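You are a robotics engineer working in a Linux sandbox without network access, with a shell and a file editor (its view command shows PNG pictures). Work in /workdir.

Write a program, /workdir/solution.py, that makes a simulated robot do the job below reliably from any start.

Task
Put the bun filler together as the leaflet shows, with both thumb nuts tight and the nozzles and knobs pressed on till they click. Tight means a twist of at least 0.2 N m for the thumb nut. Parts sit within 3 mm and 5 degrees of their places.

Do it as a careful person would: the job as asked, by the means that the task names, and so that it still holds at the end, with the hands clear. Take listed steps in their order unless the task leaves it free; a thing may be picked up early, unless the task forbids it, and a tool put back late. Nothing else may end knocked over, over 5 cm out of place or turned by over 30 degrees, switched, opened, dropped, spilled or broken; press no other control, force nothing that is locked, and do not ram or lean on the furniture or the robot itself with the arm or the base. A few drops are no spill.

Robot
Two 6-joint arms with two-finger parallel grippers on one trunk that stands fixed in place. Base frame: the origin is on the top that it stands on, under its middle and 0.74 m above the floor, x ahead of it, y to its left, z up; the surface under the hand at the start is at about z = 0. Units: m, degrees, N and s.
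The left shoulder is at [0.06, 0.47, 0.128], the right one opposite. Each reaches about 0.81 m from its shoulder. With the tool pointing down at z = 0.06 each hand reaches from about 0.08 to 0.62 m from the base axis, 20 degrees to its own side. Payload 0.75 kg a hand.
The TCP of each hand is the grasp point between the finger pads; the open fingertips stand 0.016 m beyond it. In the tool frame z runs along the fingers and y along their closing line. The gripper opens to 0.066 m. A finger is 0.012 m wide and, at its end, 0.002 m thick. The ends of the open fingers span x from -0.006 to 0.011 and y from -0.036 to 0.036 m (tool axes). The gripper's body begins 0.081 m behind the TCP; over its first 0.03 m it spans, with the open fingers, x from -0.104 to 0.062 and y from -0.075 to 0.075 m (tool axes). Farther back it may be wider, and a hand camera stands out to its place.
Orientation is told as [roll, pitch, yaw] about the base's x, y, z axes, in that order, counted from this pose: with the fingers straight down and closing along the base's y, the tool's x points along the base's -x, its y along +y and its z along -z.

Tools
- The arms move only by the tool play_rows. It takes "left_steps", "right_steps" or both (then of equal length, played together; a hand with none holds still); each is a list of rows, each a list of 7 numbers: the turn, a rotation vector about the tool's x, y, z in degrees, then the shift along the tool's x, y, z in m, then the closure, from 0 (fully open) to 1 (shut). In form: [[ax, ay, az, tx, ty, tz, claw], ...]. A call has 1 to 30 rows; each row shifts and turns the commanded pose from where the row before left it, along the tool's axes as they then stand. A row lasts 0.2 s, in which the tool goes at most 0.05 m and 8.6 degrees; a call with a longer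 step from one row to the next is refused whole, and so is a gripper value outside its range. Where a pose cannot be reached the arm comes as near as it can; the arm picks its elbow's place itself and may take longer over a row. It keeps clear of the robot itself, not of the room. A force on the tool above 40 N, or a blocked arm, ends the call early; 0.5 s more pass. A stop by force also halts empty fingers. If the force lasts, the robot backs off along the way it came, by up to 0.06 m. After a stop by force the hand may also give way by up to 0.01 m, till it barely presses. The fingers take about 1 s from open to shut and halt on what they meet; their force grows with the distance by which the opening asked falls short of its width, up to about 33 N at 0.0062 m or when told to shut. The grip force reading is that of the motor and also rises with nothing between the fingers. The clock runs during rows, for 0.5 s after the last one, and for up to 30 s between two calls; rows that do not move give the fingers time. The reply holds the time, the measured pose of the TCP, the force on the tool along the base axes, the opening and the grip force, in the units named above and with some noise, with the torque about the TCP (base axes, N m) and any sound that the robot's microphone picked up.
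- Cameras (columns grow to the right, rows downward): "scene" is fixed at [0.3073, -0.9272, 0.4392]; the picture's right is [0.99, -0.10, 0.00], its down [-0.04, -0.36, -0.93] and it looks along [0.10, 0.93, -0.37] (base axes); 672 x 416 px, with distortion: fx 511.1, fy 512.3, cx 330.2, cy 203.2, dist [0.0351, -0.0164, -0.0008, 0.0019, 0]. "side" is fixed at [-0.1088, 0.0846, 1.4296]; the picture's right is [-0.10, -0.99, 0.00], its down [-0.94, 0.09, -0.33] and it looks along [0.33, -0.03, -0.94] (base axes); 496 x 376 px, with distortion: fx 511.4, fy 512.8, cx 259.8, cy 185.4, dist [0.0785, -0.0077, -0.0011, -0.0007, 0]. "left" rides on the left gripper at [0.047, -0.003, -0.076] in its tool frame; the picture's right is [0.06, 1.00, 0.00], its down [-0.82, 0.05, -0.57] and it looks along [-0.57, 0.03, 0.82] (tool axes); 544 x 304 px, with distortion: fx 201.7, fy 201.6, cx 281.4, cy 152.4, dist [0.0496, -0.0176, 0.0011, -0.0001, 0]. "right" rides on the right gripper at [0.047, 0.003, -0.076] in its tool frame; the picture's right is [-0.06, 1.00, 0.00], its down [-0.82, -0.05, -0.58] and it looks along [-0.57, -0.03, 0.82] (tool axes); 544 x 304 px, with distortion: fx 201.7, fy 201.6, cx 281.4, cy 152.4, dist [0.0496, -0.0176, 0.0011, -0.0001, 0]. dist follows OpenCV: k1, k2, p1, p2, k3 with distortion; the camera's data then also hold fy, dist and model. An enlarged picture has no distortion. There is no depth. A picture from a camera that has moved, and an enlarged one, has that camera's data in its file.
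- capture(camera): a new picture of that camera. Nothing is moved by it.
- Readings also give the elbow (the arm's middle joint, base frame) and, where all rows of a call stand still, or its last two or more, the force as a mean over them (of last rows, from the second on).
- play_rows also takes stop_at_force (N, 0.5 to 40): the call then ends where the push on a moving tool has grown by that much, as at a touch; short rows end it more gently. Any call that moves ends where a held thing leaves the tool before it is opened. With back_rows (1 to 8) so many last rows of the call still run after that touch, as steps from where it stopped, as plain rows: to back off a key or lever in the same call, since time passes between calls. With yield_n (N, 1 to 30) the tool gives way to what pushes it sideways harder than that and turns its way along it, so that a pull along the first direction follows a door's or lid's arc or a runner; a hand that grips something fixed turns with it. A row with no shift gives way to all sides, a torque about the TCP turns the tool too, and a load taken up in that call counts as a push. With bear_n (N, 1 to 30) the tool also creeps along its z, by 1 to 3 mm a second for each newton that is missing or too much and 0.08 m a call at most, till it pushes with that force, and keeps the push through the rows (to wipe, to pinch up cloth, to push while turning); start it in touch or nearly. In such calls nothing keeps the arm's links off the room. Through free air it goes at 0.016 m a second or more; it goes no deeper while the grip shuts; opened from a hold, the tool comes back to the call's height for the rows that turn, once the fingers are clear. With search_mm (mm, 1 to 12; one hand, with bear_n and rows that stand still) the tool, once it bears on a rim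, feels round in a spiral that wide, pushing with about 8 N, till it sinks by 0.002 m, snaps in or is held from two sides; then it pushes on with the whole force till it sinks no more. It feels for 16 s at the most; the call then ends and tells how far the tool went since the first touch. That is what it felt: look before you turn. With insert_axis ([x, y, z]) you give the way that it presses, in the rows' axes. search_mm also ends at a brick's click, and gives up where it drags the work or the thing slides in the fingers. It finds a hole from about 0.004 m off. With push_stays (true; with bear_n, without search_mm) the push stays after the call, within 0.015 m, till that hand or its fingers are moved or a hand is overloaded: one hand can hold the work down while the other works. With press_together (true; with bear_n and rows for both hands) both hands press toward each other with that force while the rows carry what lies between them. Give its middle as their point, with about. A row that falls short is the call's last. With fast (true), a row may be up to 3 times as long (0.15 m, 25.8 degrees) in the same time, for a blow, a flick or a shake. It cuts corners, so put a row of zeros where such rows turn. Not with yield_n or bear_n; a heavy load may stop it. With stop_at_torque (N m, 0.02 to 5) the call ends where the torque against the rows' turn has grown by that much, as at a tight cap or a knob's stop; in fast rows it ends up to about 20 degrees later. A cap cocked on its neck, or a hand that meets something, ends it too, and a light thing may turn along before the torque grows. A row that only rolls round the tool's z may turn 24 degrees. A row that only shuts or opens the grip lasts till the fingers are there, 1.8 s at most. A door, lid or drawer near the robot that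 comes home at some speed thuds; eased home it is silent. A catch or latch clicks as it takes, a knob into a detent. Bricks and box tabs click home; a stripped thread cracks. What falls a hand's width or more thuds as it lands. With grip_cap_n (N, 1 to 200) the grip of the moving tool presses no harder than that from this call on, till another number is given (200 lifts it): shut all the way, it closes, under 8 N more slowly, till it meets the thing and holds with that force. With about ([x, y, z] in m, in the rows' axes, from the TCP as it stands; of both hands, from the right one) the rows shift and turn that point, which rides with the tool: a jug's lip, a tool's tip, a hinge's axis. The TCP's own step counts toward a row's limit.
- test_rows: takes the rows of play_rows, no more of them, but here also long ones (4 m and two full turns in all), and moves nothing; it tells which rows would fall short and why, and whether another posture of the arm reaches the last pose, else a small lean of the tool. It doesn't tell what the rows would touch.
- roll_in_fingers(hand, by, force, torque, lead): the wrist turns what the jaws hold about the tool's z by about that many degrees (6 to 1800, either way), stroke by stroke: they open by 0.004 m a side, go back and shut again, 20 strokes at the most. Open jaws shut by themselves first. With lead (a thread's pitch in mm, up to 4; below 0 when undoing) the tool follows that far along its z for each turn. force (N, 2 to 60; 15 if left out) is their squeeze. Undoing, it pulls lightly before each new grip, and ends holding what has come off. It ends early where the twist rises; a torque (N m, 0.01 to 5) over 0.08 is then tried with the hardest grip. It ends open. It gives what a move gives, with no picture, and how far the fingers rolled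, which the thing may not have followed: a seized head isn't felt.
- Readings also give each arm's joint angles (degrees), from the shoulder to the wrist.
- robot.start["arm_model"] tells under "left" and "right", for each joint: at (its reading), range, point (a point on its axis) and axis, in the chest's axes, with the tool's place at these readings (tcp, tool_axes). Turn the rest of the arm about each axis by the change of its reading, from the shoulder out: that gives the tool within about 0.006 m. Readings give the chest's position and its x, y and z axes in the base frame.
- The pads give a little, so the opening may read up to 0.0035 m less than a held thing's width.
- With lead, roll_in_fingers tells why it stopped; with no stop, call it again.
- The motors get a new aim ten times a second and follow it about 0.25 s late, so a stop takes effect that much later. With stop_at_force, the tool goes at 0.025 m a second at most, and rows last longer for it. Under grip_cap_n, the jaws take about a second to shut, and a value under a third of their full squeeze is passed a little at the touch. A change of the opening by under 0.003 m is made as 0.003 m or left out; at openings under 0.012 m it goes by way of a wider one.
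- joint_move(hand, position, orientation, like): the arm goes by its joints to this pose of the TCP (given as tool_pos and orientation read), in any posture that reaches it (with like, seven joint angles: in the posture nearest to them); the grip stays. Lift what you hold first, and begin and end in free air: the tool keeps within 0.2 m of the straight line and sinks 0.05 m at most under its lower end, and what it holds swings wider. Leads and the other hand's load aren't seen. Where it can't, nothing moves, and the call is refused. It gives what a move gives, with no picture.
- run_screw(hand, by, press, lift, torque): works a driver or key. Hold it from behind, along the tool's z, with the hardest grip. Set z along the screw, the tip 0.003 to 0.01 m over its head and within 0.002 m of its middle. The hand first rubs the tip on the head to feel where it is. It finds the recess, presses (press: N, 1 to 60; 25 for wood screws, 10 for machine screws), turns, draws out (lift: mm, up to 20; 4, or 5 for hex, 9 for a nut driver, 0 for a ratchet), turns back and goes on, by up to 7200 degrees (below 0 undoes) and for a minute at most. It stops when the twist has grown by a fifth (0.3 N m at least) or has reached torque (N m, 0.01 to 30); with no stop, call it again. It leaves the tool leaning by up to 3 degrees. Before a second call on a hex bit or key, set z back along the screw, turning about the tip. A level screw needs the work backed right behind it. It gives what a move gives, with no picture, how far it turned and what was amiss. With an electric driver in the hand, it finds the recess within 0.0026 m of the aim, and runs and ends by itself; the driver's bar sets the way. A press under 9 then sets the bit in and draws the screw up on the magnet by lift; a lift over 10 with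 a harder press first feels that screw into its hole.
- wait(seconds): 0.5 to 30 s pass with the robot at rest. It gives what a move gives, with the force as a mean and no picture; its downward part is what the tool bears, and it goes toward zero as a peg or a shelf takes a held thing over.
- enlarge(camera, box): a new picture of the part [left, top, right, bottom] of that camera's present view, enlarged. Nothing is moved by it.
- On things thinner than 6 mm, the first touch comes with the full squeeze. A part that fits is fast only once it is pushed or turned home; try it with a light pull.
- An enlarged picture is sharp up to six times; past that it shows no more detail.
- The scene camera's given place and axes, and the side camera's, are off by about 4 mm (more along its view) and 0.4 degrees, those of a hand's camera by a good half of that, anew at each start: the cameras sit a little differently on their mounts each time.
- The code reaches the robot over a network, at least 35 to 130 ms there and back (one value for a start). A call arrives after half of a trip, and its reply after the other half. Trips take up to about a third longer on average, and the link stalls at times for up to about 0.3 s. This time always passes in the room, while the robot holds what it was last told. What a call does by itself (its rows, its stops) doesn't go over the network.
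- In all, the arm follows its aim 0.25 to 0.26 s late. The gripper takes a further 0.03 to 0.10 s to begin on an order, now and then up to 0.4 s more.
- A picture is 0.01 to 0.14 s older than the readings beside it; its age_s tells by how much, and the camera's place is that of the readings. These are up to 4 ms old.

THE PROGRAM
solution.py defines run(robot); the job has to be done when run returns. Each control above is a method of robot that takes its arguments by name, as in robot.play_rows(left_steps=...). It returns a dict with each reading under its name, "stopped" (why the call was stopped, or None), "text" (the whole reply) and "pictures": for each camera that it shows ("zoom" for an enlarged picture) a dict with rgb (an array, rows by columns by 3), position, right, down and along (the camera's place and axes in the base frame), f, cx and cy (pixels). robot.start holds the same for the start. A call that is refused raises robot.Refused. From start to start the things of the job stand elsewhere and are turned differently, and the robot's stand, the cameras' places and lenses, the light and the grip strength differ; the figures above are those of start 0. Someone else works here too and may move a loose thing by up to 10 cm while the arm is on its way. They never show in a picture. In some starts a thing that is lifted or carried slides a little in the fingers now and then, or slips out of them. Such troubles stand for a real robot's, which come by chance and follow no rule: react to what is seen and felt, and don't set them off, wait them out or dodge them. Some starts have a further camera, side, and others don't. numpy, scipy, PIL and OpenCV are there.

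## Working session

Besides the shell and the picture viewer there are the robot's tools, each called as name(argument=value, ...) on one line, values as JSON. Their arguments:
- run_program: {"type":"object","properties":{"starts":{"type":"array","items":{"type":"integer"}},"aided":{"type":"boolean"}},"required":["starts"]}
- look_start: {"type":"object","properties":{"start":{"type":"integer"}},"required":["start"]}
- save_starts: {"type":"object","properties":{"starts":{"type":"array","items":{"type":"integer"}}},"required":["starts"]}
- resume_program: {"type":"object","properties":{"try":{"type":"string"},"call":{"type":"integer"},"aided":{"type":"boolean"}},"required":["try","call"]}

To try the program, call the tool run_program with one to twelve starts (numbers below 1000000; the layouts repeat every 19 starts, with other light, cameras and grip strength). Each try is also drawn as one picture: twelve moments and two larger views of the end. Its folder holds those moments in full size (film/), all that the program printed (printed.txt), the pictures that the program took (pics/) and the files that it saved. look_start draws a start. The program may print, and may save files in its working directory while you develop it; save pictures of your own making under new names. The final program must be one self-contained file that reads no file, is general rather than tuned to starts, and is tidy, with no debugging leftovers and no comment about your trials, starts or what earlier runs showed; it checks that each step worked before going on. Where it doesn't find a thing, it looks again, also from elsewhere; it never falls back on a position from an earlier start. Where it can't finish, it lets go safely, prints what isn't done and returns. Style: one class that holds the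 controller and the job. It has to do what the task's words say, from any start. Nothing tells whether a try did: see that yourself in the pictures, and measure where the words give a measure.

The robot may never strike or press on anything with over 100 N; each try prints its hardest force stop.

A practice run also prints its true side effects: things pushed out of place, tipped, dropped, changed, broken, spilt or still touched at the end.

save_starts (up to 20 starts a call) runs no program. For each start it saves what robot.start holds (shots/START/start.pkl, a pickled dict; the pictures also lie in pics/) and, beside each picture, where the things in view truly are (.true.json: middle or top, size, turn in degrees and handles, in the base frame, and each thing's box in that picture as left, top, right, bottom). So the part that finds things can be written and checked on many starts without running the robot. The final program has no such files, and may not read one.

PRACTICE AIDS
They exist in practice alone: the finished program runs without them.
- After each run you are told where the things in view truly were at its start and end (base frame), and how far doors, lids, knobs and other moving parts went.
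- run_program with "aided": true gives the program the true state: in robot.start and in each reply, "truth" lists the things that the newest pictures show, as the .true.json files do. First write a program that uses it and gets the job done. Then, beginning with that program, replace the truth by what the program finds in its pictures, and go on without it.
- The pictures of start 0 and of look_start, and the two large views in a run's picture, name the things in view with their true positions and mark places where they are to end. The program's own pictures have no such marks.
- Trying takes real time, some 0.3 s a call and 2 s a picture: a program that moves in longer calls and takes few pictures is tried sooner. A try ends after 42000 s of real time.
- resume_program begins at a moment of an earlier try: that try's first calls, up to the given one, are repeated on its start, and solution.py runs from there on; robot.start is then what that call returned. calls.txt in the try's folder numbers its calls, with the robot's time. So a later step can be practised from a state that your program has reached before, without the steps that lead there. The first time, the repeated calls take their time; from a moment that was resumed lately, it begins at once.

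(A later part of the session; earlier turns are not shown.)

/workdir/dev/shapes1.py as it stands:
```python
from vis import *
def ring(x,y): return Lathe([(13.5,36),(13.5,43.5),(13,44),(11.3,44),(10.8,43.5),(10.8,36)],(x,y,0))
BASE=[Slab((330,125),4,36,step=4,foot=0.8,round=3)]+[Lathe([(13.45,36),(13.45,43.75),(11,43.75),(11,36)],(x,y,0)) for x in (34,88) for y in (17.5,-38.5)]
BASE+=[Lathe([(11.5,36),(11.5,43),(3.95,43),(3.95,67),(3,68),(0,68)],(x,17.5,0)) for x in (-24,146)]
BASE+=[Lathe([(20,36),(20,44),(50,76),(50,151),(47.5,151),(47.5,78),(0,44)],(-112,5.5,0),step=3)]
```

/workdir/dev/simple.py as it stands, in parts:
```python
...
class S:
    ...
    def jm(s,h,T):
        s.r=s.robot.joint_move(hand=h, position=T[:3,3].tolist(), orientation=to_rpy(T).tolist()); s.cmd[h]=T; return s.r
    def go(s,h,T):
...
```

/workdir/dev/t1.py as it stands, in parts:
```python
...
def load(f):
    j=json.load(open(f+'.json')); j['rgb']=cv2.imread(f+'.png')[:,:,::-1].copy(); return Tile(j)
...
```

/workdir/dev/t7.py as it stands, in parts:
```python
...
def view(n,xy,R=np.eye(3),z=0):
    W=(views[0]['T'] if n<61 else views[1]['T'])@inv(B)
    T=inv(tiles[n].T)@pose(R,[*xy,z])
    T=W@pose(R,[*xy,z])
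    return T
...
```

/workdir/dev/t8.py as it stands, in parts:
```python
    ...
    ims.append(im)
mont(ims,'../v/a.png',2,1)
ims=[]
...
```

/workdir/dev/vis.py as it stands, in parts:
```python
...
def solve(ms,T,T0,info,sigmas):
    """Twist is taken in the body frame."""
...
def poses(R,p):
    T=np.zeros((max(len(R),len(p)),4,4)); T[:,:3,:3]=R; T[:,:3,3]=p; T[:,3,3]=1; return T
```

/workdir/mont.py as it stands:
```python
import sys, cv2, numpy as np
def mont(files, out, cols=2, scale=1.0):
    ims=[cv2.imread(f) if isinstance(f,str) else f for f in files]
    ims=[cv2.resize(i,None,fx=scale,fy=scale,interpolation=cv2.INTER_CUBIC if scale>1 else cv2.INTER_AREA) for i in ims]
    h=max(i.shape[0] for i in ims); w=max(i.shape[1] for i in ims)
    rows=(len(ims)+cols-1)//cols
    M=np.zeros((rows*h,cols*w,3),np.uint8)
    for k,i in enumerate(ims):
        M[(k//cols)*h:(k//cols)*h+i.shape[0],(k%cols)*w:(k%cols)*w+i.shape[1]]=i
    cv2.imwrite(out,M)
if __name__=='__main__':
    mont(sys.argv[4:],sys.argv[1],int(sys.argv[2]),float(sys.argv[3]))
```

```bash
mkdir -p /workdir/src; cd /workdir/src; cat > a_geometry.py <<'E'
"""Puts the bun filler together with two arms and their hand cameras.

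Every part is a geometric model whose outline is fitted to the edges in a picture.  The filler's
base is the calibration target for the arms, and each part is lined up with its seat by measuring
both of them in the same picture.  Lengths are in metres unless a table says millimetres.
"""
from types import SimpleNamespace as Record

import cv2
import numpy as np
from scipy.spatial import ConvexHull
from scipy.spatial.transform import Rotation

MM = 0.001
DEG = np.pi / 180
X, Y, Z = range(3)
HANDS = ("left", "right")


# ---------------------------------------------------------------- poses (4 x 4, may be stacked)

def pose(axes=np.eye(3), place=(0, 0, 0)):
    axes, place = np.asarray(axes, float), np.asarray(place, float)
    T = np.zeros(np.broadcast_shapes(axes.shape[:-2], place.shape[:-1]) + (4, 4))
    T[..., :3, :3], T[..., :3, 3], T[..., 3, 3] = axes, place, 1
    return T


def shift(x, y, z):
    return pose(place=np.stack(np.broadcast_arrays(x, y, z), -1))


def spin(axis, angle):
    i, j = (axis + 1) % 3, (axis + 2) % 3
    T = np.tile(np.eye(4), np.shape(angle) + (1, 1))
    T[..., i, i] = T[..., j, j] = np.cos(angle)
    T[..., j, i], T[..., i, j] = np.sin(angle), -np.sin(angle)
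    return T


def inverse(T):
    axes = np.swapaxes(T[..., :3, :3], -1, -2)
    return pose(axes, -(axes @ T[..., :3, 3:])[..., 0])


def moved(T, points):
    return points @ np.swapaxes(T[..., :3, :3], -1, -2) + T[..., None, :3, 3]


def twist(x):
    """The pose of a shift and a rotation vector."""
    x = np.asarray(x, float)
    return pose(Rotation.from_rotvec(x[..., 3:]).as_matrix(), x[..., :3])


def untwist(T):
    return np.concatenate([T[..., :3, 3], Rotation.from_matrix(T[..., :3, :3]).as_rotvec()], -1)


def adjoint(T):
    """Carries a small twist from the frame T into the frame that T is given in."""
    axes = T[:3, :3]
    return np.block([[axes, np.cross(T[:3, 3], axes.T).T], [np.zeros((3, 3)), axes]])


def doubt(millimetres, degrees, frame=np.eye(4)):
    """Covariance of a pose that is uncertain by so much along and about the axes of frame."""
    root = adjoint(frame) * np.r_[np.ones(3) * millimetres * MM, np.ones(3) * degrees * DEG]
    return root @ root.T


def length(v):
    return np.linalg.norm(v, axis=-1)


def unit(v):
    return v / np.maximum(length(v), 1e-12)[..., None]


def heading(T):
    return np.arctan2(T[Y, X], T[X, X])


# ---------------------------------------------------------------- the arms

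SHOULDER = {"left": np.array([0.06, 0.47, 0.128]), "right": np.array([0.06, -0.47, 0.128])}
UPPER_ARM, FOREARM, HAND_LENGTH, ELBOW_BEND = 0.30585, 0.3, 0.1997, 11.227 * DEG
JOINT_LOW = np.array([-150, -95, 22, -110, 12, -168]) * DEG
JOINT_HIGH = np.array([150, 66, 168, 110, 121, 168]) * DEG
DOWN = spin(Y, np.pi)


def arm_frames(hand, q):
    """The elbow, the wrist and the tool at these joint angles."""
    q = np.moveaxis(np.asarray(q), -1, 0)
    elbow = (pose(place=SHOULDER[hand]) @ spin(Z, q[0]) @ spin(Y, q[1] + ELBOW_BEND)
             @ shift(0, 0, UPPER_ARM) @ spin(Y, q[2] - ELBOW_BEND))
    wrist = elbow @ shift(0, 0, FOREARM) @ spin(Z, q[3]) @ spin(Y, q[4])
    return elbow, wrist, wrist @ spin(Z, q[5]) @ shift(0, 0, HAND_LENGTH)


def tool_at(hand, q):
    return arm_frames(hand, q)[2]


def joints_for(hand, T):
    """Joint angles for a tool pose; out of reach, those of the stretched arm."""
    w = T[..., :3, 3] - T[..., :3, Z] * HAND_LENGTH - SHOULDER[hand]
    waist = np.arctan2(w[..., Y], w[..., X])
    cosine = ((w * w).sum(-1) - UPPER_ARM ** 2 - FOREARM ** 2) / (2 * UPPER_ARM * FOREARM)
    bend = np.arccos(np.clip(cosine, -1, 1))
    lean = (np.arctan2(length(w[..., :2]), w[..., Z])
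            - np.arctan2(FOREARM * np.sin(bend), UPPER_ARM + FOREARM * np.cos(bend)))
    M = spin(Y, -lean - bend) @ spin(Z, -waist) @ T
    return np.stack([waist, lean - ELBOW_BEND, bend + ELBOW_BEND,
                     np.arctan2(M[..., Y, Z], M[..., X, Z]), np.arccos(np.clip(M[..., Z, Z], -1, 1)),
                     np.arctan2(M[..., Z, Y], -M[..., Z, X])], -1)


def joint_room(q):
    """How far the tightest joint is from the end of its usable range."""
    return np.minimum(q - JOINT_LOW, JOINT_HIGH - q).min(-1)


def joint_lag(hand, q, direction):
    """How far gravity and friction leave each joint from its command after it moved that way."""
    wrist = arm_frames(hand, q)[1]
    reach = length(wrist[..., :2, 3] - SHOULDER[hand][:2])[..., None]
    sag = np.array([0, 0.05, 0.38, 0, 0, 0]) + reach * np.array([0, 2.8, 0, 0, 0, 0])
    friction = np.array([0.09, 0.05, 0.36, 0.15, 0.22, 0.13]) + reach * np.array([0, 2.2, 0, 0, 0, 0])
    return (sag - friction * direction) * DEG


# ---------------------------------------------------------------- shapes
#
# A shape has edges(eye) -> points, tangents, normals and weights of the edges that show from the
# eye; hides(eye, points); distance(points); and skin, points spread over its surface.

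def lathe(profile, at=(0, 0, 0), step=1.5):
    """A body of revolution; profile is (radius, height) in mm, up its outside and back down."""
    at, rz, step = np.array(at) * MM, np.array(profile, float) * MM, step * MM
    run = np.diff(rz, axis=0)
    size = length(run)
    normal = np.c_[run[:, 1], -run[:, 0]] / size[:, None]
    closed = np.allclose(rz[0], rz[-1])
    radius, low, high = rz[:, 0].max(), rz[:, 1].min(), rz[:, 1].max()

    def circle(r, z, count):
        angle = (np.arange(count) + 0.37) * 2 * np.pi / count
        return np.c_[r * np.cos(angle), r * np.sin(angle), np.full(count, z)]

    rims = []
    for i, (r, z) in enumerate(rz[:-1] if closed else rz):
        a, b = (i - 1) % len(run) if closed else max(i - 1, 0), min(i, len(run) - 1)
        if r > 0:
            count = int(np.clip(2 * np.pi * r / step, 16, 90))
            sharp = min(size[a], size[b]) > 1.6 * MM and (a == b or normal[a] @ normal[b] < 0.9)
            convex = a != b and normal[a, 0] * normal[b, 1] > normal[a, 1] * normal[b, 0]
            rims.append((circle(r, z, count), np.cross((0, 0, 1), circle(1, 0, count)),
                         circle(*normal[a], count), circle(*normal[b], count),
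                         np.full(count, 0.6 * sharp), np.full(count, 1.0 * convex)))
    rim, tangent, before, after, crease, ridge = map(np.concatenate, zip(*rims))
    walls = np.flatnonzero((normal[:, 0] > 0.2) & (size > 2 * MM))
    side = np.concatenate([np.linspace(0, 1, n, endpoint=False) + 0.5 / n + i
                           for i in walls for n in [int(np.clip(size[i] / step, 2, 30))]])
    side_normal = normal[side.astype(int)]
    side = rz[side.astype(int)] + run[side.astype(int)] * (side % 1)[:, None]
    drums = np.array([(rz[i:i + 2, 0].max(), rz[i:i + 2, 1].mean(), run[i, 1] / 2)
                      for i in np.flatnonzero(run[:, 1] > 1.1 * MM)])

    def edges(eye):
        eye = eye - at
        one, other = ((eye - rim) * before).sum(1) > 0, ((eye - rim) * after).sum(1) > 0
        found = [(rim, tangent, unit(before + after), np.where(one & other, crease, ridge * (one | other)))]
        (r, z), (nr, nz) = side.T, side_normal.T
        cosine = (r - nz * (eye[Z] - z) / nr) / (length(eye[:2]) + 1e-9)
        for sign in (1, -1):
            angle = np.arctan2(eye[Y], eye[X]) + sign * np.arccos(np.clip(cosine, -1, 1))
            c, s = np.cos(angle), np.sin(angle)
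            found.append((np.c_[r * c, r * s, z], np.c_[-nz * c, -nz * s, nr],
                          np.c_[nr * c, nr * s, nz], 1.0 * (np.abs(cosine) < 1)))
        points, *rest = map(np.concatenate, zip(*found))
        return points + at, *rest

    def hides(eye, points):
        rays, eye = points - eye, eye - at
        middle = np.array([0, 0, (low + high) / 2]) - eye
        nearest = rays * np.clip(rays @ middle / (rays * rays).sum(1), 0, 1)[:, None]
        hidden = length(nearest - middle) < np.hypot(radius, (high - low) / 2) + MM
        rays = rays[hidden]
        (r0, z0), dr, dz = rz[:-1].T, run[:, 0], np.where(run[:, 1] == 0, 1e-6, run[:, 1])
        m0, m1 = r0 * dz + dr * (eye[Z] - z0), dr * rays[:, 2:]
        a = dz ** 2 * (rays[:, :2] ** 2).sum(1)[:, None] - m1 * m1 + 1e-30
        b = dz ** 2 * (rays[:, :2] @ eye[:2])[:, None] - m0 * m1
        square = b * b - a * (dz ** 2 * (eye[:2] @ eye[:2]) - m0 * m0)
        t = (np.sqrt(np.maximum(square, 0)) * np.array([-1, 1])[:, None, None] - b) / a
        u = (eye[Z] + t * rays[:, 2:] - z0) / dz
        hidden[hidden] = ((square >= 0) & (t > 0) & (t < 1) & (u >= 0) & (u <= 1)).any((0, 2))
        return hidden

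    def distance(points):
        out = length(points[..., :2] - at[:2])[..., None] - drums[:, 0]
        up = np.abs(points[..., 2:] - at[Z] - drums[:, 1]) - drums[:, 2]
        outside = np.hypot(np.maximum(out, 0), np.maximum(up, 0))
        return (outside + np.minimum(np.maximum(out, up), 0)).min(-1)

    pitch = 3 * step
    skin = [circle(r, z, max(int(2 * np.pi * r / pitch), 6)) for i in range(len(run))
            for n in [int(size[i] / pitch) + 1] for r, z in rz[i] + run[i] * (np.arange(n)[:, None] + 0.5) / n]
    return Record(edges=edges, hides=hides, distance=distance, skin=np.vstack(skin) + at)


def slab(size, at=(0, 0, 0), holes=(), step=2.5, rounding=0):
    """A box standing on at, with upright holes (x, radius) along its middle; all in mm."""
    half, holes, rounding = np.array(size) * MM / 2, np.array(holes).reshape(-1, 2) * MM, rounding * MM
    middle, axes = np.array(at) * MM + (0, 0, half[Z]), np.eye(3)
    lines = []
    for i, j, k in ((X, Y, Z), (Y, Z, X), (Z, X, Y)):
        count = int(np.clip(size[i] / step, 2, 90))
        along = axes[i] * half[i] * (2 * np.arange(count)[:, None] + 1 - count) / count
        for a in (axes[j], -axes[j]):
            for b in (axes[k], -axes[k]):
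                lines.append(np.broadcast_arrays(along + (a + b) * half, axes[i], a, b))
    for x, r in holes:
        angle = np.linspace(0, 2 * np.pi, int(np.clip(4 * r / MM, 16, 60)), endpoint=False)
        out = np.c_[np.cos(angle), np.sin(angle), 0 * angle]
        for b in (axes[Z], -axes[Z]):
            lines.append(np.broadcast_arrays(r * out + b * half + (x, 0, 0), np.cross(b, out), -out, b))
    rim, tangent, before, after = map(np.concatenate, zip(*lines))
    rim = rim + middle

    def edges(eye):
        one, other = ((eye - rim) * before).sum(1), ((eye - rim) * after).sum(1)
        both = (one > 0) & (other > 0)
        grazing = np.abs(other)[:, None] * before + np.abs(one)[:, None] * after
        normal = unit(np.where(both[:, None], before + after, grazing))
        weight = np.where(both, 0.12 if rounding else 0.4, (one > 0) | (other > 0))
        return rim + rounding * (normal - before - after), tangent, normal, weight

    def hides(eye, points):
        rays, eye, core = points - eye + 1e-12, eye - middle, half - rounding / 3
        a, b = (-core - eye) / rays, (core - eye) / rays
        enter, leave = np.minimum(a, b).max(1), np.minimum(np.maximum(a, b).min(1), 1)
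        hidden = (enter < leave) & (leave > 0)
        for x, r in holes:
            hidden &= np.any([length(eye[:2] + t[:, None] * rays[:, :2] - (x, 0)) > r for t in (enter, leave)], 0)
        return hidden

    def distance(points):
        out = np.abs(points - middle) - half
        return length(np.maximum(out, 0)) + np.minimum(out.max(-1), 0)

    grid = [np.linspace(-h, h, int(h / step / MM / 1.5) + 2) for h in half]
    skin = np.stack(np.meshgrid(*grid), -1).reshape(-1, 3)
    keep = np.isclose(np.abs(skin), half).any(1)
    for x, r in holes:
        keep &= length(skin[:, :2] - (x, 0)) > r
    return Record(edges=edges, hides=hides, distance=distance, skin=skin[keep] + middle)


def hull(corners, margin=1.0):
    """A convex body (mm) that only hides things and takes up room."""
    corners = np.array(corners, float) * MM
    body = ConvexHull(corners)
    planes = np.unique(body.equations.round(6), axis=0)
    normal, offset = planes[:, :3], planes[:, 3]

    def hides(eye, points):
        slope, gap = (points - eye) @ normal.T + 1e-12, margin * MM - offset - normal @ eye
        enter = np.where(slope < 0, gap / slope, 0).max(1)
        return enter < np.where(slope > 0, gap / slope, 1).min(1).clip(max=1)

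    def distance(points):
        return (points @ normal.T + offset).max(-1)

    weights = np.array([(i, j, 12 - i - j) for i in range(13) for j in range(13 - i)]) / 12
    cloud = np.vstack([corners[body.vertices], (weights @ corners[body.simplices]).reshape(-1, 3)])
    skin = []
    while len(cloud):
        skin.append(cloud[0])
        cloud = cloud[length(cloud - cloud[0]) > 4 * MM + 0.14 * length(cloud[0])]
    return Record(hides=hides, distance=distance, skin=np.array(skin))


def wires(*lines):
    """Straight edges (mm) that always show."""
    ends = np.array(lines) * MM
    run = ends[:, 1] - ends[:, 0]
    points = (ends[:, 0] + run * np.linspace(0.1, 0.9, 14)[:, None, None]).reshape(-1, 3)
    found = points, np.tile(unit(run), (14, 1)), 0 * points, np.ones(len(points))
    return Record(edges=lambda eye: found, hides=lambda eye, points: np.zeros(len(points), bool))
E
cat > c_vision.py <<'E'


# ---------------------------------------------------------------- seeing
#
# A view is a camera's pose, its tiles (enlarged pictures) and the bodies, as (shapes, pose),
# that may stand in its way.

def tile_of(picture):
    rgb = cv2.GaussianBlur(picture["rgb"].astype(np.float32), (0, 0), 0.7)
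    gain = 1 / (32 * (cv2.blur(rgb.mean(2), (25, 25))[..., None] + 30))
    gx, gy = (cv2.Scharr(rgb, cv2.CV_32F, *order) * gain for order in ((1, 0), (0, 1)))
    return Record(rgb=rgb, gx=gx, gy=gy, f=float(picture["f"]), size=np.array(rgb.shape[1::-1]),
                  centre=np.array([picture["cx"], picture["cy"]]) - 0.5,
                  noise=1.5 * float(np.median(np.abs(gx[::3, ::3]))), maps={})


def camera_pose(picture):
    u, _, v = np.linalg.svd(np.c_[picture["right"], picture["down"], picture["along"]])
    return pose(u @ v, picture["position"])


def pixels(tile, points):
    """Where points, given in the camera's frame, fall in the tile, and whether they do."""
    uv = points[..., :2] / np.maximum(points[..., 2:], 1e-3) * tile.f + tile.centre
    return uv, ((uv > 2) & (uv < tile.size - 3)).all(-1) & (points[..., Z] > 0.02)


def in_sight(eye, points, bodies):
    free = np.ones(len(points), bool)
    for shapes, T in bodies:
        back = inverse(T)
        local_eye, local = moved(back, eye[None])[0], moved(back, points)
        for shape in shapes:
            free[free] = ~shape.hides(local_eye, local[free])
    return free


def outline(view, shapes, T, bodies=()):
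    """Points, tangents and weights, in the body's frame, of the edges that the view shows."""
    eye = (inverse(T) @ view.pose)[:3, 3]
    points, tangents, normals, weights = map(np.concatenate, zip(*(shape.edges(eye) for shape in shapes)))
    keep = weights > 0
    lifted = points[keep] + 0.15 * MM * normals[keep] + 0.3 * MM * unit(eye - points[keep])
    keep[keep] = in_sight(view.pose[:3, 3], moved(T, lifted), [*view.bodies, (shapes, T), *bodies])
    return points[keep], tangents[keep], weights[keep]


def edge_map(tile, slack):
    """For eight directions, how well an edge of that direction shows within slack pixels."""
    if slack not in tile.maps:
        xx, yy, xy = (cv2.GaussianBlur(a.sum(2), (0, 0), 0.8)
                      for a in (tile.gx * tile.gx, tile.gy * tile.gy, tile.gx * tile.gy))
        c, s = xx - yy, 2 * xy
        power = np.hypot(c, s) + 1e-12
        strength = power / (power + 6 * np.median(power[::3, ::3]))
        disc = cv2.getStructuringElement(cv2.MORPH_ELLIPSE, (2 * slack + 1,) * 2)
        layers = []
        for angle in np.arange(8, dtype=np.float32) * np.float32(np.pi / 4):
            agreeing = strength * np.maximum((c * np.cos(angle) + s * np.sin(angle)) / power, 0) ** 2
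            layers.append(cv2.GaussianBlur(cv2.dilate(agreeing, disc), (0, 0), 0.5 + slack / 2))
        tile.maps[slack] = np.array(layers) - 0.6 * np.roll(layers, 4, 0)
    return tile.maps[slack]


def match(view, tile, slack, poses, edges, most=120):
    """How well an outline agrees with the picture at each of many poses."""
    points, tangents, weights = (a[::len(a) // most + 1].astype(np.float32) for a in edges)
    relative = (inverse(view.pose) @ poses).astype(np.float32)
    points, tangents = moved(relative, points), tangents @ np.swapaxes(relative[:, :3, :3], 1, 2)
    uv, inside = pixels(tile, points)
    along = tangents[..., :2] * points[..., 2:] - points[..., :2] * tangents[..., 2:]
    layer = np.round(np.arctan2(along[..., X], -along[..., Y]) * 8 / np.pi).astype(int) % 8
    uv = np.where(inside[..., None], uv + 0.5, 0).astype(int)
    scores = np.where(inside, edge_map(tile, slack)[layer, uv[..., Y], uv[..., X]], 0.1)
    return scores @ weights / (weights.sum() + 1e-9)


def probe(view, tile, T, edges, reach):
    """The picture's edges that cross each outline point's normal within reach pixels."""
    points, tangents, weights = edges
    relative = inverse(view.pose) @ T
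    seen = moved(relative, points)
    uv, keep = pixels(tile, seen)
    along = pixels(tile, moved(relative, points + 1e-4 * tangents))[0] - uv
    keep &= length(along) * seen[:, Z] > 0.2e-4 * tile.f
    if not keep.any():
        return None
    uv, along = uv[keep], unit(along[keep])
    across = np.c_[-along[:, Y], along[:, X]]
    steps = np.arange(-reach - 1, reach + 2)
    rakes = [((uv + side * along)[:, None] + steps[:, None] * across[:, None]).astype(np.float32)
             for side in (-1.3, 0, 1.3)]
    gx, gy = (sum(cv2.remap(g, rake, None, cv2.INTER_LINEAR) for rake in rakes) / 5.2 for g in (tile.gx, tile.gy))
    slope, skew = (length(gx * d[:, X, None, None] + gy * d[:, Y, None, None]) for d in (across, along))
    left, middle, right = slope[:, :-2], slope[:, 1:-1], slope[:, 2:]
    power = np.maximum(middle - 1.3 * skew[:, 1:-1] - 0.8 * tile.noise, 0) ** 2
    trust = ((middle > left) & (middle >= right)) * power / (power + (2 * tile.noise + 0.002) ** 2)
    trust *= 0.7 + 0.3 * middle / (middle.max(1, keepdims=True) + 1e-9)
    offset = steps[1:-1] + (0.5 * (right - left) / np.maximum(2 * middle - left - right, 1e-9)).clip(-1, 1)
    best = np.argsort(-trust, 1)[:, :4]
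    return Record(view=view, tile=tile, points=points[keep], weights=weights[keep], across=across,
                  found=(uv * across).sum(1)[:, None] + np.take_along_axis(offset, best, 1),
                  trust=np.take_along_axis(trust, best, 1))


def fit(view, shapes, guess, spread, bodies=(), start=None, reaches=(8, 4, 3)):
    """Fits a body, expected at guess with covariance spread, to the view's edges.

    Returns its pose, the information that the picture gave, the share of its outline that was
    found (quality) and how much outline there was to look for (extent).
    """
    T, prior = guess if start is None else start, np.linalg.inv(spread)
    for reach in reaches:
        edges = outline(view, shapes, T, bodies)
        probes = [p for tile in view.tiles for p in [probe(view, tile, T, edges, reach)] if p]
        if not probes:
            return Record(pose=guess, information=np.zeros((6, 6)), quality=0, extent=0, probes=[])
        for blur in np.geomspace(reach / 2, max(reach / 5, 0.7), 6):
            relative = inverse(view.pose) @ T
            information, pull = np.zeros((6, 6)), np.zeros(6)
            for p in probes:
                seen = moved(relative, p.points)
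                miss = p.found - (pixels(p.tile, seen)[0] * p.across).sum(1)[:, None]
                share = p.trust * np.exp(-0.5 * (miss / blur) ** 2)
                p.hit, total = share.max(1), share.sum(1)
                weight = p.weights * total / (total + 0.25) / (2 * blur) ** 2
                depth = np.maximum(seen[:, 2:], 0.02)
                rate = np.c_[p.across, -(p.across * seen[:, :2] / depth).sum(1)] * p.tile.f / depth
                rate = rate @ relative[:3, :3]
                rate = np.c_[rate, np.cross(p.points, rate)]
                information += rate.T @ (rate * weight[:, None])
                pull += rate.T @ (weight * (share * miss).sum(1) / (total + 1e-12))
            T = T @ twist(np.linalg.solve(information + prior, pull - prior @ untwist(inverse(guess) @ T)))
    extent = sum(p.weights.sum() for p in probes)
    return Record(pose=T, information=information, extent=extent, probes=probes,
                  quality=sum(p.weights @ p.hit for p in probes) / (extent + 4))


def seek(view, shapes, guess, spread, bodies=(), slacks=(5, 2)):
    """Like fit, for a body that may be many pixels from where it is expected."""
    random, root = np.random.default_rng(0), np.linalg.cholesky(spread)
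    tile, starts = view.tiles[0], [guess]
    for number, slack in enumerate(slacks):
        kept = []
        for start in starts:
            edges = outline(view, shapes, start, bodies)
            trials = start @ twist(random.normal(size=(1500 // len(starts), 6)) @ root.T * 0.3 ** number)
            kept += list(trials[np.argsort(-match(view, tile, slack, trials, edges))[:4 // len(starts)]])
        starts = kept
    fits = [fit(view, shapes, guess, spread, bodies, start) for start in starts]
    return max(fits, key=lambda found: found.quality)
E
```

```text
(no output)
```

```bash
cd /workdir/dev; cat > t11.py <<'E'
import json,numpy as np
def cam(n):
    d=json.load(open(f'../runs/003_start0/pics/00{n}_zoom.json')); return d
def ray(n,u,v):
    d=cam(n); k=n-1; u=(u-605*(k%3))/.9; v=(v-374*(k//3))/.9
    r=np.array(d['along'])+np.array(d['right'])*(u-d['cx'])/d['f']+np.array(d['down'])*(v-d['cy'])/d['f']
    return np.array(d['position']),r/np.linalg.norm(r)
def tri(*obs):
    A=np.zeros((3,3));b=np.zeros(3)
    for o,d in [ray(*x) for x in obs]: M=np.eye(3)-np.outer(d,d);A+=M;b+=M@o
    return np.linalg.solve(A,b).round(4)
def gr(n,u,v,z=0):
    o,d=ray(n,u,v); return (o+d*(z-o[2])/d[2]).round(4)
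print('TL',tri((2,611,51),(6,1479,391)))
print('TR',tri((3,1642,17),(6,1639,465)))
print('BR',tri((5,1004,637),(6,1447,738)),gr(6,1447,738))
print('BL',gr(6,1358,581),gr(1,57,308))
print('sheet',gr(6,1640,733),gr(6,1588,690),gr(6,1478,700))
E
python3 t11.py
```

```text
TL [0.7042 0.187  0.2573]
TR [ 0.7021 -0.2324  0.2611]
BR [ 0.552  -0.2333  0.0007] [ 0.552  -0.2324  0.    ]
BL [0.5504 0.179  0.    ] [0.5591 0.1801 0.    ]
sheet [ 0.7382 -0.2429  0.    ] [ 0.7269 -0.1555 -0.    ] [ 0.6052 -0.1642  0.    ]
```

```bash
cd /workdir/src; cat > b_parts.py <<'E'


# ---------------------------------------------------------------- the gripper (tool frame, mm)

FULL_OPENING = 0.066
GRIP = shift(3.3 * MM, 0, 12 * MM)
FINGER = hull([(8.4, y, 15.9) for y in (0, 1.5)] + [(-1.4, y, 15.6) for y in (0, 1.5)]
              + [(29, 6, -46), (29, 23, -48), (24, 7, -59), (24, 26, -59), (-23, 6, -50), (-23, 24, -50)]
              + [(x, y, -72) for x in (-22, 20) for y in (8, 26)])
FINGERTIP = wires([(8.4, 0, 15.9), (-1.4, 0, 15.6)], [(-1.4, 0, 15.6), (-5.1, 1, 4)],
                  [(8.4, 1.5, 15.9), (11.9, 5.9, 4)])
GRIPPER_BODY = np.vstack([hull([(x, y, z) for x in xs for y in ys for z in zs]).skin for xs, ys, zs in (
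    ((-32, 32), (-75, 75), (-76, -100)), ((32, 62), (-10, 10), (-68, -95)),
    ((-105, -32), (-23, 23), (-83, -135)), ((-32, 32), (-32, 32), (-100, -215)))])


def finger_poses(opening):
    return [shift(0, side * opening / 2, 0) @ np.diag([1, side, 1, 1]) for side in (1, -1)]


def hand_points(opening):
    return np.vstack([moved(T, FINGER.skin) for T in finger_poses(opening)] + [GRIPPER_BODY])


# ---------------------------------------------------------------- the filler (mm)

DECK = 36
INLETS = [(34, 17.5), (88, 17.5)]
OUTLETS = [(34, -38.5), (88, -38.5)]
STUDS = [(-24, 17.5), (146, 17.5)]
HOPPER = (-112, 5.5)
BASE = ([slab((330, 125, 32), (0, 0, 4), step=4, rounding=3)]
        + [lathe([(13.45, 0), (13.45, 7.75), (11, 7.75), (11, 0)], (*at, DECK)) for at in INLETS + OUTLETS]
        + [lathe([(11.5, 0), (11.5, 7), (3.95, 7), (3.95, 31), (3, 32), (0, 32)], (*at, DECK)) for at in STUDS]
        + [lathe([(20, 0), (20, 8), (50, 40), (50, 115), (47.5, 115), (47.5, 42), (0, 8)], (*HOPPER, DECK), 3)])

LEAFLET_LEAN = spin(Y, -60 * DEG)
LEAFLET_BOARD = [slab((300, 420, 3), (150, 0, -3), step=6)]
LEAFLET_ROOM = [hull([(x, y, z) for x, z in ((0, 0), (150, 262), (188, 0)) for y in (-212, 212)], 4)]


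def kind(name, colour, shape, grip, width, turned=True):
    """A kind of part; it is gripped grip mm above its foot, where it is width mm wide."""
    return Record(name=name, colour=colour, shapes=[shape], skin=shape.skin, grip=grip * MM, width=width * MM,
                  turned=turned, height=shape.skin[:, Z].max(), radius=length(shape.skin[:, :2]).max())


VALVE = lathe([(0, 0), (9.4, 0), (9.9, 0.5), (9.9, 8), (5.9, 8), (5.9, 21), (4.9, 22), (0, 22)], step=1)
KINDS = {k.name: k for k in (
    kind("inlet valve", "red", VALVE, 16, 11.8),
    kind("outlet valve", "blue", VALVE, 16, 11.8),
    kind("barrel", "steel", lathe([(14.4, 0), (23, 0), (23, 7), (18.5, 7), (18.5, 69), (17.5, 70), (14.4, 70),
                                   (14.4, 0)]), 52, 37),
    kind("clamp plate", "green", slab((200, 56, 9), holes=[(-85, 5), (-27, 19.5), (27, 19.5), (85, 5)]),
         7, 56, turned=False),
    kind("thumb nut", "yellow", lathe([(4.25, 0), (10, 0), (10, 8.3), (13.85, 8.3), (13.85, 20.7), (12.5, 22),
                                       (4.25, 22), (4.25, 0)], step=1), 16, 28),
    kind("piston", "white", lathe([(0, 0), (13.9, 0), (13.9, 12.5), (7, 12.5), (7, 63.5), (4, 63.5), (4, 87),
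                                   (3, 88), (0, 88)]), 57, 14),
    kind("rod guide", "yellow", lathe([(7.5, 0), (13.7, 0), (13.7, 6), (18.4, 6), (18.4, 16), (7.5, 16),
                                       (7.5, 0)]), 12.5, 36.8),
    kind("push bar", "black", slab((100, 26, 14), holes=[(-27, 5), (27, 5)]), 8, 26, turned=False),
    kind("knob", "red", lathe([(0, 0), (10.4, 0), (10.4, 14.7), (7, 18), (0, 18)], step=1), 9.5, 20.8),
    kind("nozzle", "white", lathe([(0, 24), (14.3, 24), (14.3, 0), (17.9, 0), (17.9, 27), (5.9, 35), (3.4, 35),
                                   (2.9, 68), (0, 68)]), 16, 35.8),
    kind("lid", "white", lathe([(0, 0), (47, 0), (47, 7.5), (52, 7.5), (52, 11), (10.5, 11), (11.9, 33.6),
                                (10, 36), (0, 36)], step=2.5), 23, 22.6),
)}
E
cat > build.sh <<'E'
#!/bin/bash
cd /workdir/src; cat [a-y]_*.py > ../dev/core.py
E
chmod +x build.sh; ./build.sh; cd ../dev; cat > dbg.py <<'E'
from core import *
import sys; sys.path.insert(0,'/workdir')
from mont import mont
np.set_printoptions(precision=2,suppress=True,linewidth=200)
def show(T): x=untwist(T); return np.r_[x[:3]/MM,x[3:]/DEG].round(2)
def overlay(found,k=-1,scale=1,crop=None,gamma=0.7):
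    p=found.probes[k]; im=np.ascontiguousarray((255*(p.tile.rgb[:,:,::-1].clip(0,255)/255)**gamma).astype(np.uint8))
    uv=pixels(p.tile,moved(inverse(p.view.pose)@found.pose,p.points))[0]
    if crop: lo,hi=uv.min(0)-10,uv.max(0)+10; scale=min(crop/(hi-lo).max(),5)
    im=cv2.resize(im,None,fx=scale,fy=scale,interpolation=cv2.INTER_CUBIC); uv=(uv+.5)*scale-.5
    for a,h in zip(uv,p.hit): cv2.circle(im,tuple((a*16).round().astype(int)),11,(0,255,0) if h>.4 else (0,0,255),-1,cv2.LINE_AA,4)
    if crop: lo=np.maximum(lo*scale,0).astype(int); im=im[lo[1]:lo[1]+crop,lo[0]:lo[0]+crop]
    return im
def reading(r,h): return pose(Rotation.from_euler('xyz',r[h+'_orientation'],degrees=True).as_matrix(),r[h+'_tool_pos'])@DOWN
E
cat > t12.py <<'E'
from dbg import *
import pickle,time
print(len(FINGER.skin),len(GRIPPER_BODY),{k:len(v.skin) for k,v in KINDS.items()})
ims=[]
def tips(opening):
    E=[[moved(T,FINGERTIP.edges(0)[0]),FINGERTIP.edges(0)[1]@T[:3,:3].T] for T in finger_poses(opening)]
    P,Tg=map(np.vstack,zip(*E)); return Record(edges=lambda e:(P,Tg,0*P,np.ones(len(P))),hides=FINGERTIP.hides)
for s in (0,19,3):
    L=pickle.load(open(f'../runs/006_start{s}/log.pkl','rb'))
    for h in HANDS:
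        R=[]
        for l in [l for l in L if l['cam']==h][::3]:
            C=inverse(reading(l['r'],h))@camera_pose(l['P'][0]); v=Record(pose=C,tiles=[tile_of(p) for p in l['P']],bodies=[])
            t0=time.time(); f=seek(v,[tips(.066)],np.eye(4),doubt(3,.25)); R.append([*show(f.pose),f.quality,f.extent])
        print(s,h,np.mean(R,0),np.std(R,0)[:3],show(C),round(time.time()-t0,2))
        im=overlay(f,0,1.3)
        for T in finger_poses(.066):
            uv=pixels(v.tiles[0],moved(inverse(C)@f.pose@T,FINGER.skin))[0]; k=moved(inverse(C)@T,FINGER.skin)[:,2]>.005
            cv2.polylines(im,[cv2.convexHull((uv[k]*1.3).astype(np.int32))],True,(255,0,0))
        ims.append(im)
ims[3]=overlay(f,-1,1.3)
mont(ims[:4],'../v/a.png',2,1)
E
python3 t12.py
```

```text
66 149 {'inlet valve': 238, 'outlet valve': 238, 'barrel': 890, 'clamp plate': 486, 'thumb nut': 423, 'piston': 289, 'rod guide': 279, 'push bar': 182, 'knob': 212, 'nozzle': 446, 'lid': 510}Traceback (most recent call last):
  File "/workdir/dev/t12.py", line 12, in <module>
    for l in [l for l in L if l['cam']==h][::3]:
                              ~^^^^^^^
KeyError: 'cam'
```

View /workdir/v/a.png

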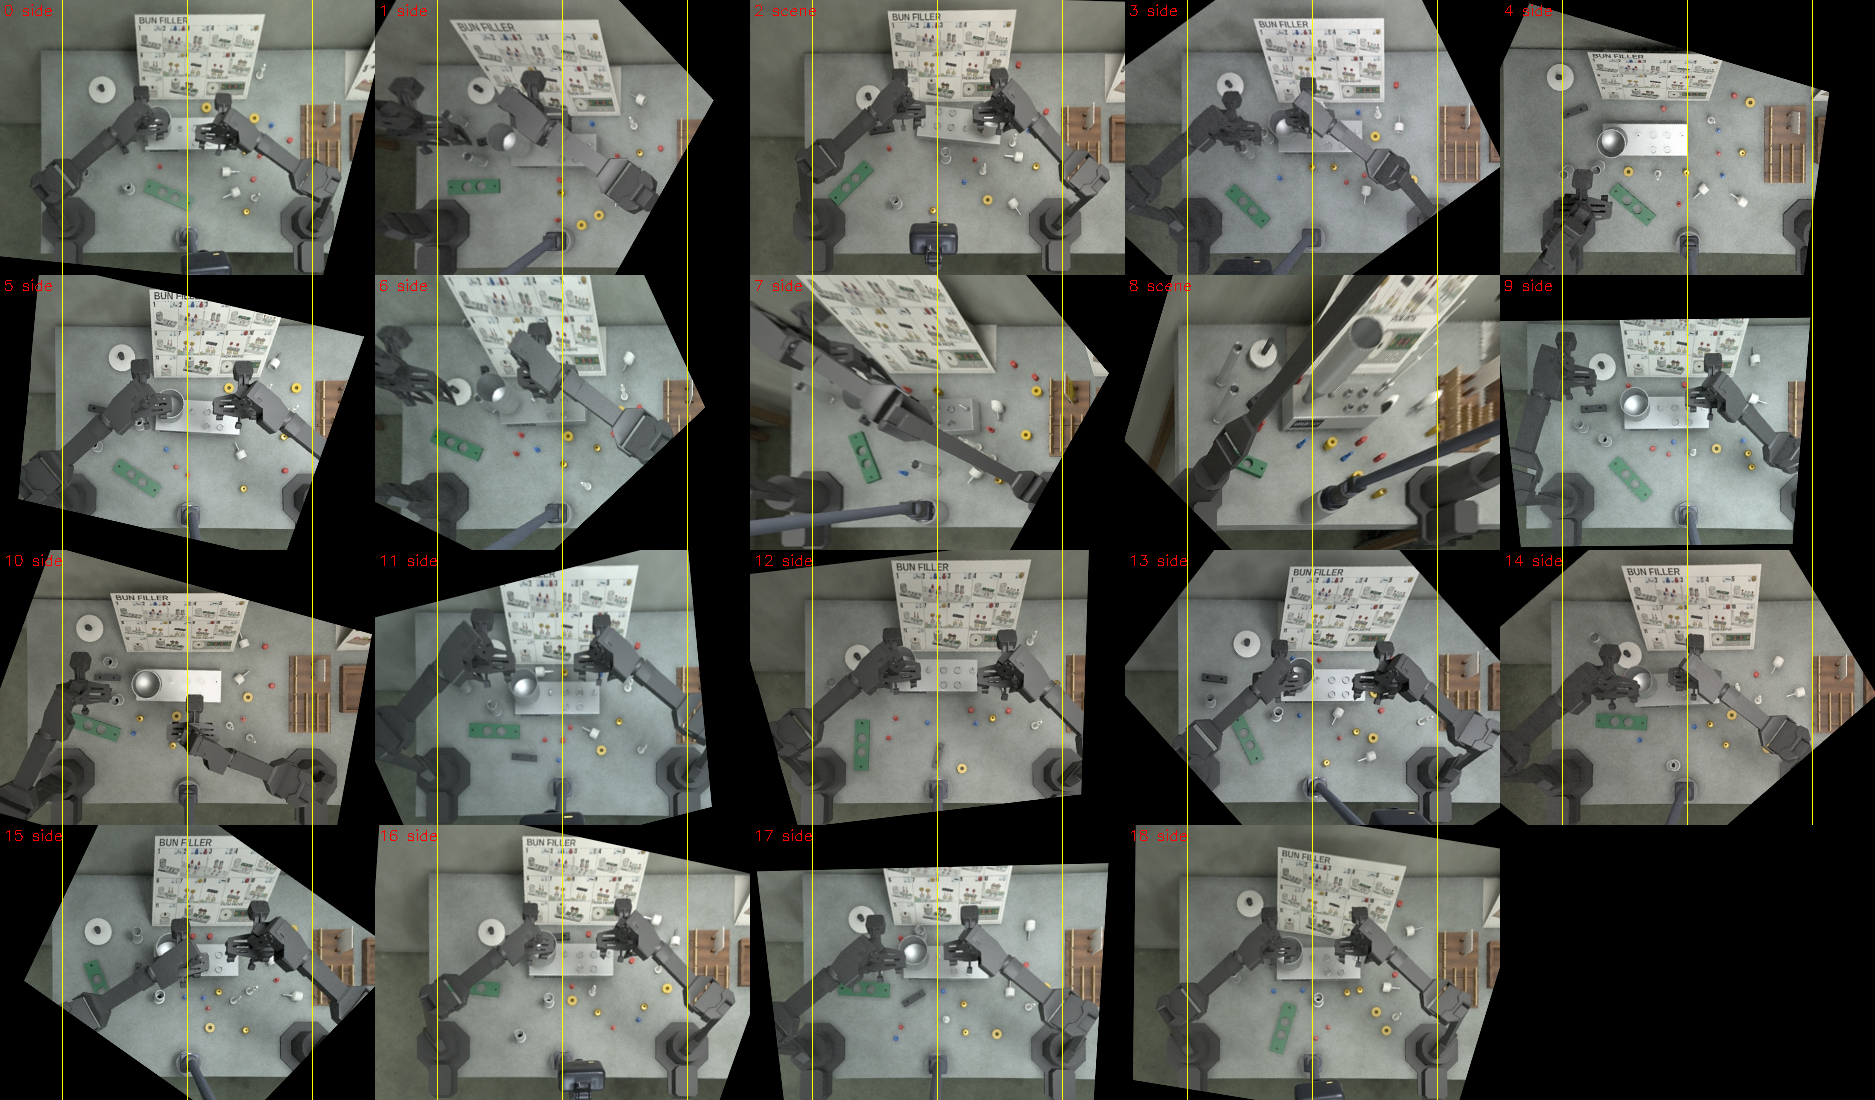

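```bash
cd /workdir/dev; python3 -c "
import pickle
L=pickle.load(open('../runs/006_start0/log.pkl','rb')); print(len(L),[(i,list(l.keys()),l.get('h'),[(round(p['f']),p['rgb'].shape) for p in l['P']] if 'P' in l else '') for i,l in enumerate(L)][:3:2]); print([l.get('h',l.get('tag')) for l in L])"; cat t5.py | head -12
```

```text
36 [(0, ['tag', 'h', 'cmd', 'r', 'P'], 'right', [(205, (307, 544, 3)), (399, (307, 544, 3))]), (2, ['tag', 'h', 'cmd', 'r', 'P'], 'right', [(205, (307, 544, 3)), (399, (307, 544, 3))])]
['right', 'right', 'right', 'right', 'right', 'right', 'right', 'right', 'right', 'right', 'right', 'right', 'right', 'right', 'right', 'right', 'right', 'right', 'right', 'right', 'right', 'right', 'left', 'left', 'left', 'left', 'left', 'left', 'left', 'left', 'left', 'left', 'left', 'left', 'left', 'left']
from shapes1 import *
import pickle
p,views,out=pickle.load(open('base_fit2.pkl','rb'))
Ls={st:pickle.load(open(f'../runs/006_start{st}/log.pkl','rb')) for st in (0,19,3)}
for o in out:
    l=Ls[o['st']][o['i']]
    tiles=[Tile(x) for x in l['P']]
    T,H,q,n,ms=fit(tiles,BASE,o['T'],np.diag(1/np.array([.01,.01,.01,.05,.05,.05])**2),reaches=(5,4,3,3))
    o.update(T=T,H=H,q=q,n=n,r=l['r'])
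pickle.dump(out,open('obs.pkl','wb'))
```

```bash
cd /workdir/dev; sed -i "s/l\['cam'\]==h/l['h']==h/" t12.py; rm ../v/a.png; python3 t12.py
```

```text
66 149 {'inlet valve': 238, 'outlet valve': 238, 'barrel': 890, 'clamp plate': 486, 'thumb nut': 423, 'piston': 289, 'rod guide': 279, 'push bar': 182, 'knob': 212, 'nozzle': 446, 'lid': 510}
0 left [  2.18  -0.67  -1.44  -0.09   0.14   0.17   0.81 168.  ] [0.17 0.55 0.33] [ 45.94  -3.77 -75.73 -28.13 -26.34  83.57] 0.16
0 right [  0.18   1.94   0.34   0.05   0.13  -0.14   0.83 168.  ] [0.41 0.32 0.18] [ 47.49   3.43 -75.55 -26.91 -28.42  90.16] 0.28
19 left [  2.79  -1.    -2.22  -0.08   0.15   0.17   0.82 168.  ] [0.29 0.65 0.45] [ 48.34  -2.81 -75.24 -28.19 -26.36  83.67] 0.12
19 right [  1.29  -1.61  -3.    -0.02   0.14   0.04   0.82 168.  ] [0.37 0.23 0.18] [ 46.65   2.65 -76.   -26.96 -28.48  90.27] 0.33
3 left [ -5.59   2.17   6.5   -0.05   0.11   0.1    0.74 168.  ] [0.52 0.29 0.26] [ 46.38  -3.47 -74.82 -28.06 -26.39  83.67] 0.12
3 right [  0.7   -3.47   0.28   0.07   0.12  -0.12   0.84 168.  ] [0.26 0.26 0.15] [ 47.1    3.55 -75.38 -26.87 -28.55  90.27] 0.12
```

View /workdir/v/a.png

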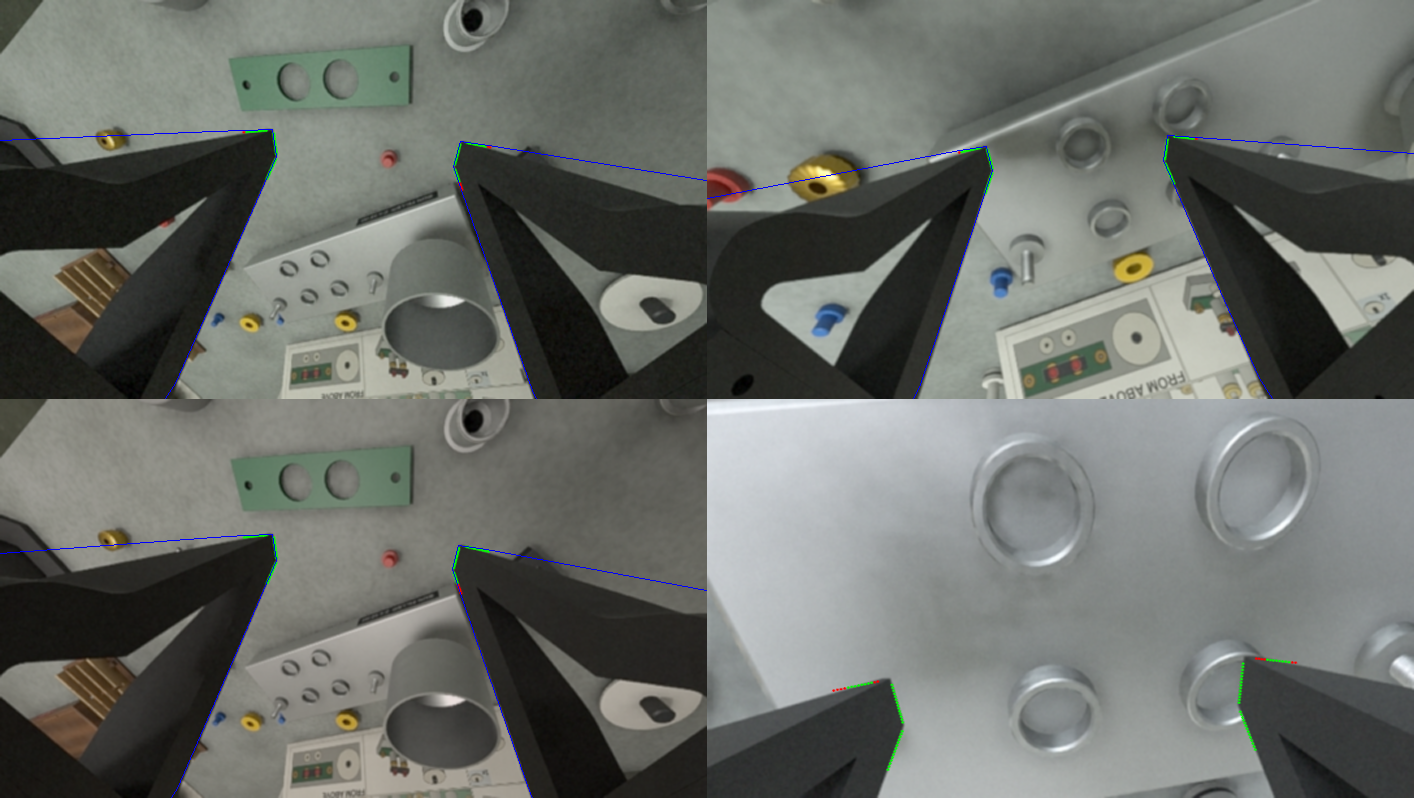

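```bash
cd /workdir/dev; cat > t13.py <<'E'
from dbg import *
import pickle,time
from scipy.optimize import minimize
def tips(lines,opening=.066):
    return [wires(*[[(x,s*(y+opening*500),z) for x,y,z in l] for l in lines for s in (1,-1)])]
V=[]
for s in (0,19,3):
    L=pickle.load(open(f'../runs/006_start{s}/log.pkl','rb'))
    for h in HANDS:
        Cs=np.array([show(inverse(reading(l['r'],h))@camera_pose(l['P'][0])) for l in L if l['h']==h])
        D=np.array([show(inverse(camera_pose(l['P'][1]))@camera_pose(l['P'][0])) for l in L if l['h']==h])
        print(s,h,Cs.mean(0),Cs.std(0),D.std(0),set(l['r'][h+'_gripper_width'] for l in L))
        C=twist(np.r_[Cs.mean(0)[:3]*MM,Cs.mean(0)[3:]*DEG])
        V+=[Record(s=s,h=h,pose=C,tiles=[tile_of(p) for p in l['P']],bodies=[]) for l in [l for l in L if l['h']==h][::5]]
print(L[0]['P'][0]['position'],L[0]['P'][0]['right'])
def lines(p): return [[(8.4,0,15.9),(-1.4,0,15.6)],[(-1.4,0,15.6),(-9.3+p[0],1.9,-8)],[(8.4,1.5+p[1],15.9),(15+p[2],10,-8)]]
for v in V: v.T=seek(v,tips(lines([0,0,-2])),np.eye(4),doubt(4,.25)).pose
def cost(p): return -np.mean([fit(v,tips(lines(p)),np.eye(4),doubt(4,.25),start=v.T,reaches=(3,)).quality for v in V])
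r=minimize(cost,[0,0,-2],method='Nelder-Mead',options=dict(initial_simplex=np.array([[0,0,-2],[.5,0,-2],[0,.5,-2],[0,0,-1]]),maxfev=50)); print(r.x,r.fun)
for v in V:
    f=fit(v,tips(lines(r.x)),np.eye(4),doubt(4,.25),start=v.T); 
    print(v.s,v.h,show(f.pose),round(f.quality,2),[show(fit(Record(pose=v.pose,tiles=[t],bodies=[]),tips(lines(r.x)),np.eye(4),doubt(4,.01),start=v.T).pose)[:3] for t in v.tiles]) if v is [u for u in V if u.s==v.s and u.h==v.h][0] or v is [u for u in V if u.s==v.s and u.h==v.h][1] else 0
E
python3 t13.py
```

```text
0 left [ 46.    -3.33 -75.29 -28.09 -26.36  83.55] [0.44 0.64 0.4  0.06 0.04 0.03] [0.05 0.02 0.02 0.   0.   0.  ] {0.066}
0 right [ 46.67   3.18 -75.64 -26.95 -28.48  90.14] [0.3  0.29 0.13 0.04 0.06 0.03] [0.02 0.04 0.05 0.   0.   0.  ] {0.066}
19 left [ 48.09  -3.24 -75.84 -28.11 -26.37  83.72] [0.31 0.81 0.38 0.07 0.06 0.03] [0.04 0.02 0.03 0.   0.   0.  ] {0.0661}
19 right [ 46.96   2.34 -75.77 -26.95 -28.6   90.23] [0.38 0.23 0.14 0.06 0.07 0.05] [0.03 0.04 0.03 0.   0.   0.  ] {0.0661}
3 left [ 46.18  -3.41 -75.28 -28.05 -26.44  83.66] [0.49 0.45 0.3  0.03 0.05 0.03] [0.03 0.04 0.06 0.01 0.   0.  ] {0.066}
3 right [ 46.58   3.07 -75.64 -26.89 -28.55  90.26] [0.24 0.27 0.19 0.04 0.03 0.03] [0.01 0.03 0.02 0.01 0.   0.  ] {0.066}
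[ 0.3  -0.26  0.29] [-0.88  0.46  0.12]
[ 0.33  0.68 -1.11] -0.9198294151289259
0 left [ 2.59 -0.76 -1.15 -0.09  0.06  0.18] 0.95 [array([ 2.58, -0.81, -1.29]), array([ 2.6 , -0.78, -1.12])]
0 left [ 2.59 -0.78 -1.14 -0.1   0.05  0.17] 0.9 [array([ 2.6 , -0.82, -1.24]), array([ 2.62, -0.78, -1.11])]
0 right [ 0.24  1.88  0.47  0.04  0.04 -0.13] 0.95 [array([0.25, 1.89, 0.24]), array([0.24, 1.9 , 0.52])]
0 right [ 0.25  1.86  0.46  0.03  0.01 -0.14] 0.95 [array([0.28, 1.87, 0.23]), array([0.24, 1.89, 0.53])]
19 left [ 2.98 -0.76 -2.13 -0.09  0.    0.21] 0.95 [array([ 2.98, -0.81, -2.29]), array([ 2.98, -0.78, -2.08])]
19 left [ 2.98 -0.78 -2.07 -0.08 -0.01  0.19] 0.92 [array([ 2.99, -0.84, -2.2 ]), array([ 2.99, -0.8 , -2.03])]
19 right [ 1.58 -1.65 -2.87 -0.03 -0.01  0.05] 0.94 [array([ 1.58, -1.66, -3.1 ]), array([ 1.57, -1.65, -2.8 ])]
19 right [ 1.58 -1.71 -2.85 -0.08 -0.03  0.03] 0.93 [array([ 1.56, -1.73, -3.01]), array([ 1.57, -1.69, -2.79])]
3 left [-5.43  2.32  6.54 -0.06 -0.05  0.15] 0.91 [array([-5.35,  2.28,  6.02]), array([-5.45,  2.3 ,  6.65])]
3 left [-5.44  2.29  6.51 -0.07 -0.01  0.12] 0.86 [array([-5.34,  2.25,  6.01]), array([-5.45,  2.29,  6.62])]
3 right [ 0.92 -3.49  0.22  0.08 -0.02 -0.16] 0.93 [array([ 0.91, -3.46,  0.04]), array([ 0.93, -3.47,  0.25])]
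3 right [ 0.92 -3.5   0.27  0.09 -0.02 -0.16] 0.94 [array([ 0.93, -3.49,  0.11]), array([ 0.93, -3.47,  0.3 ])]
```

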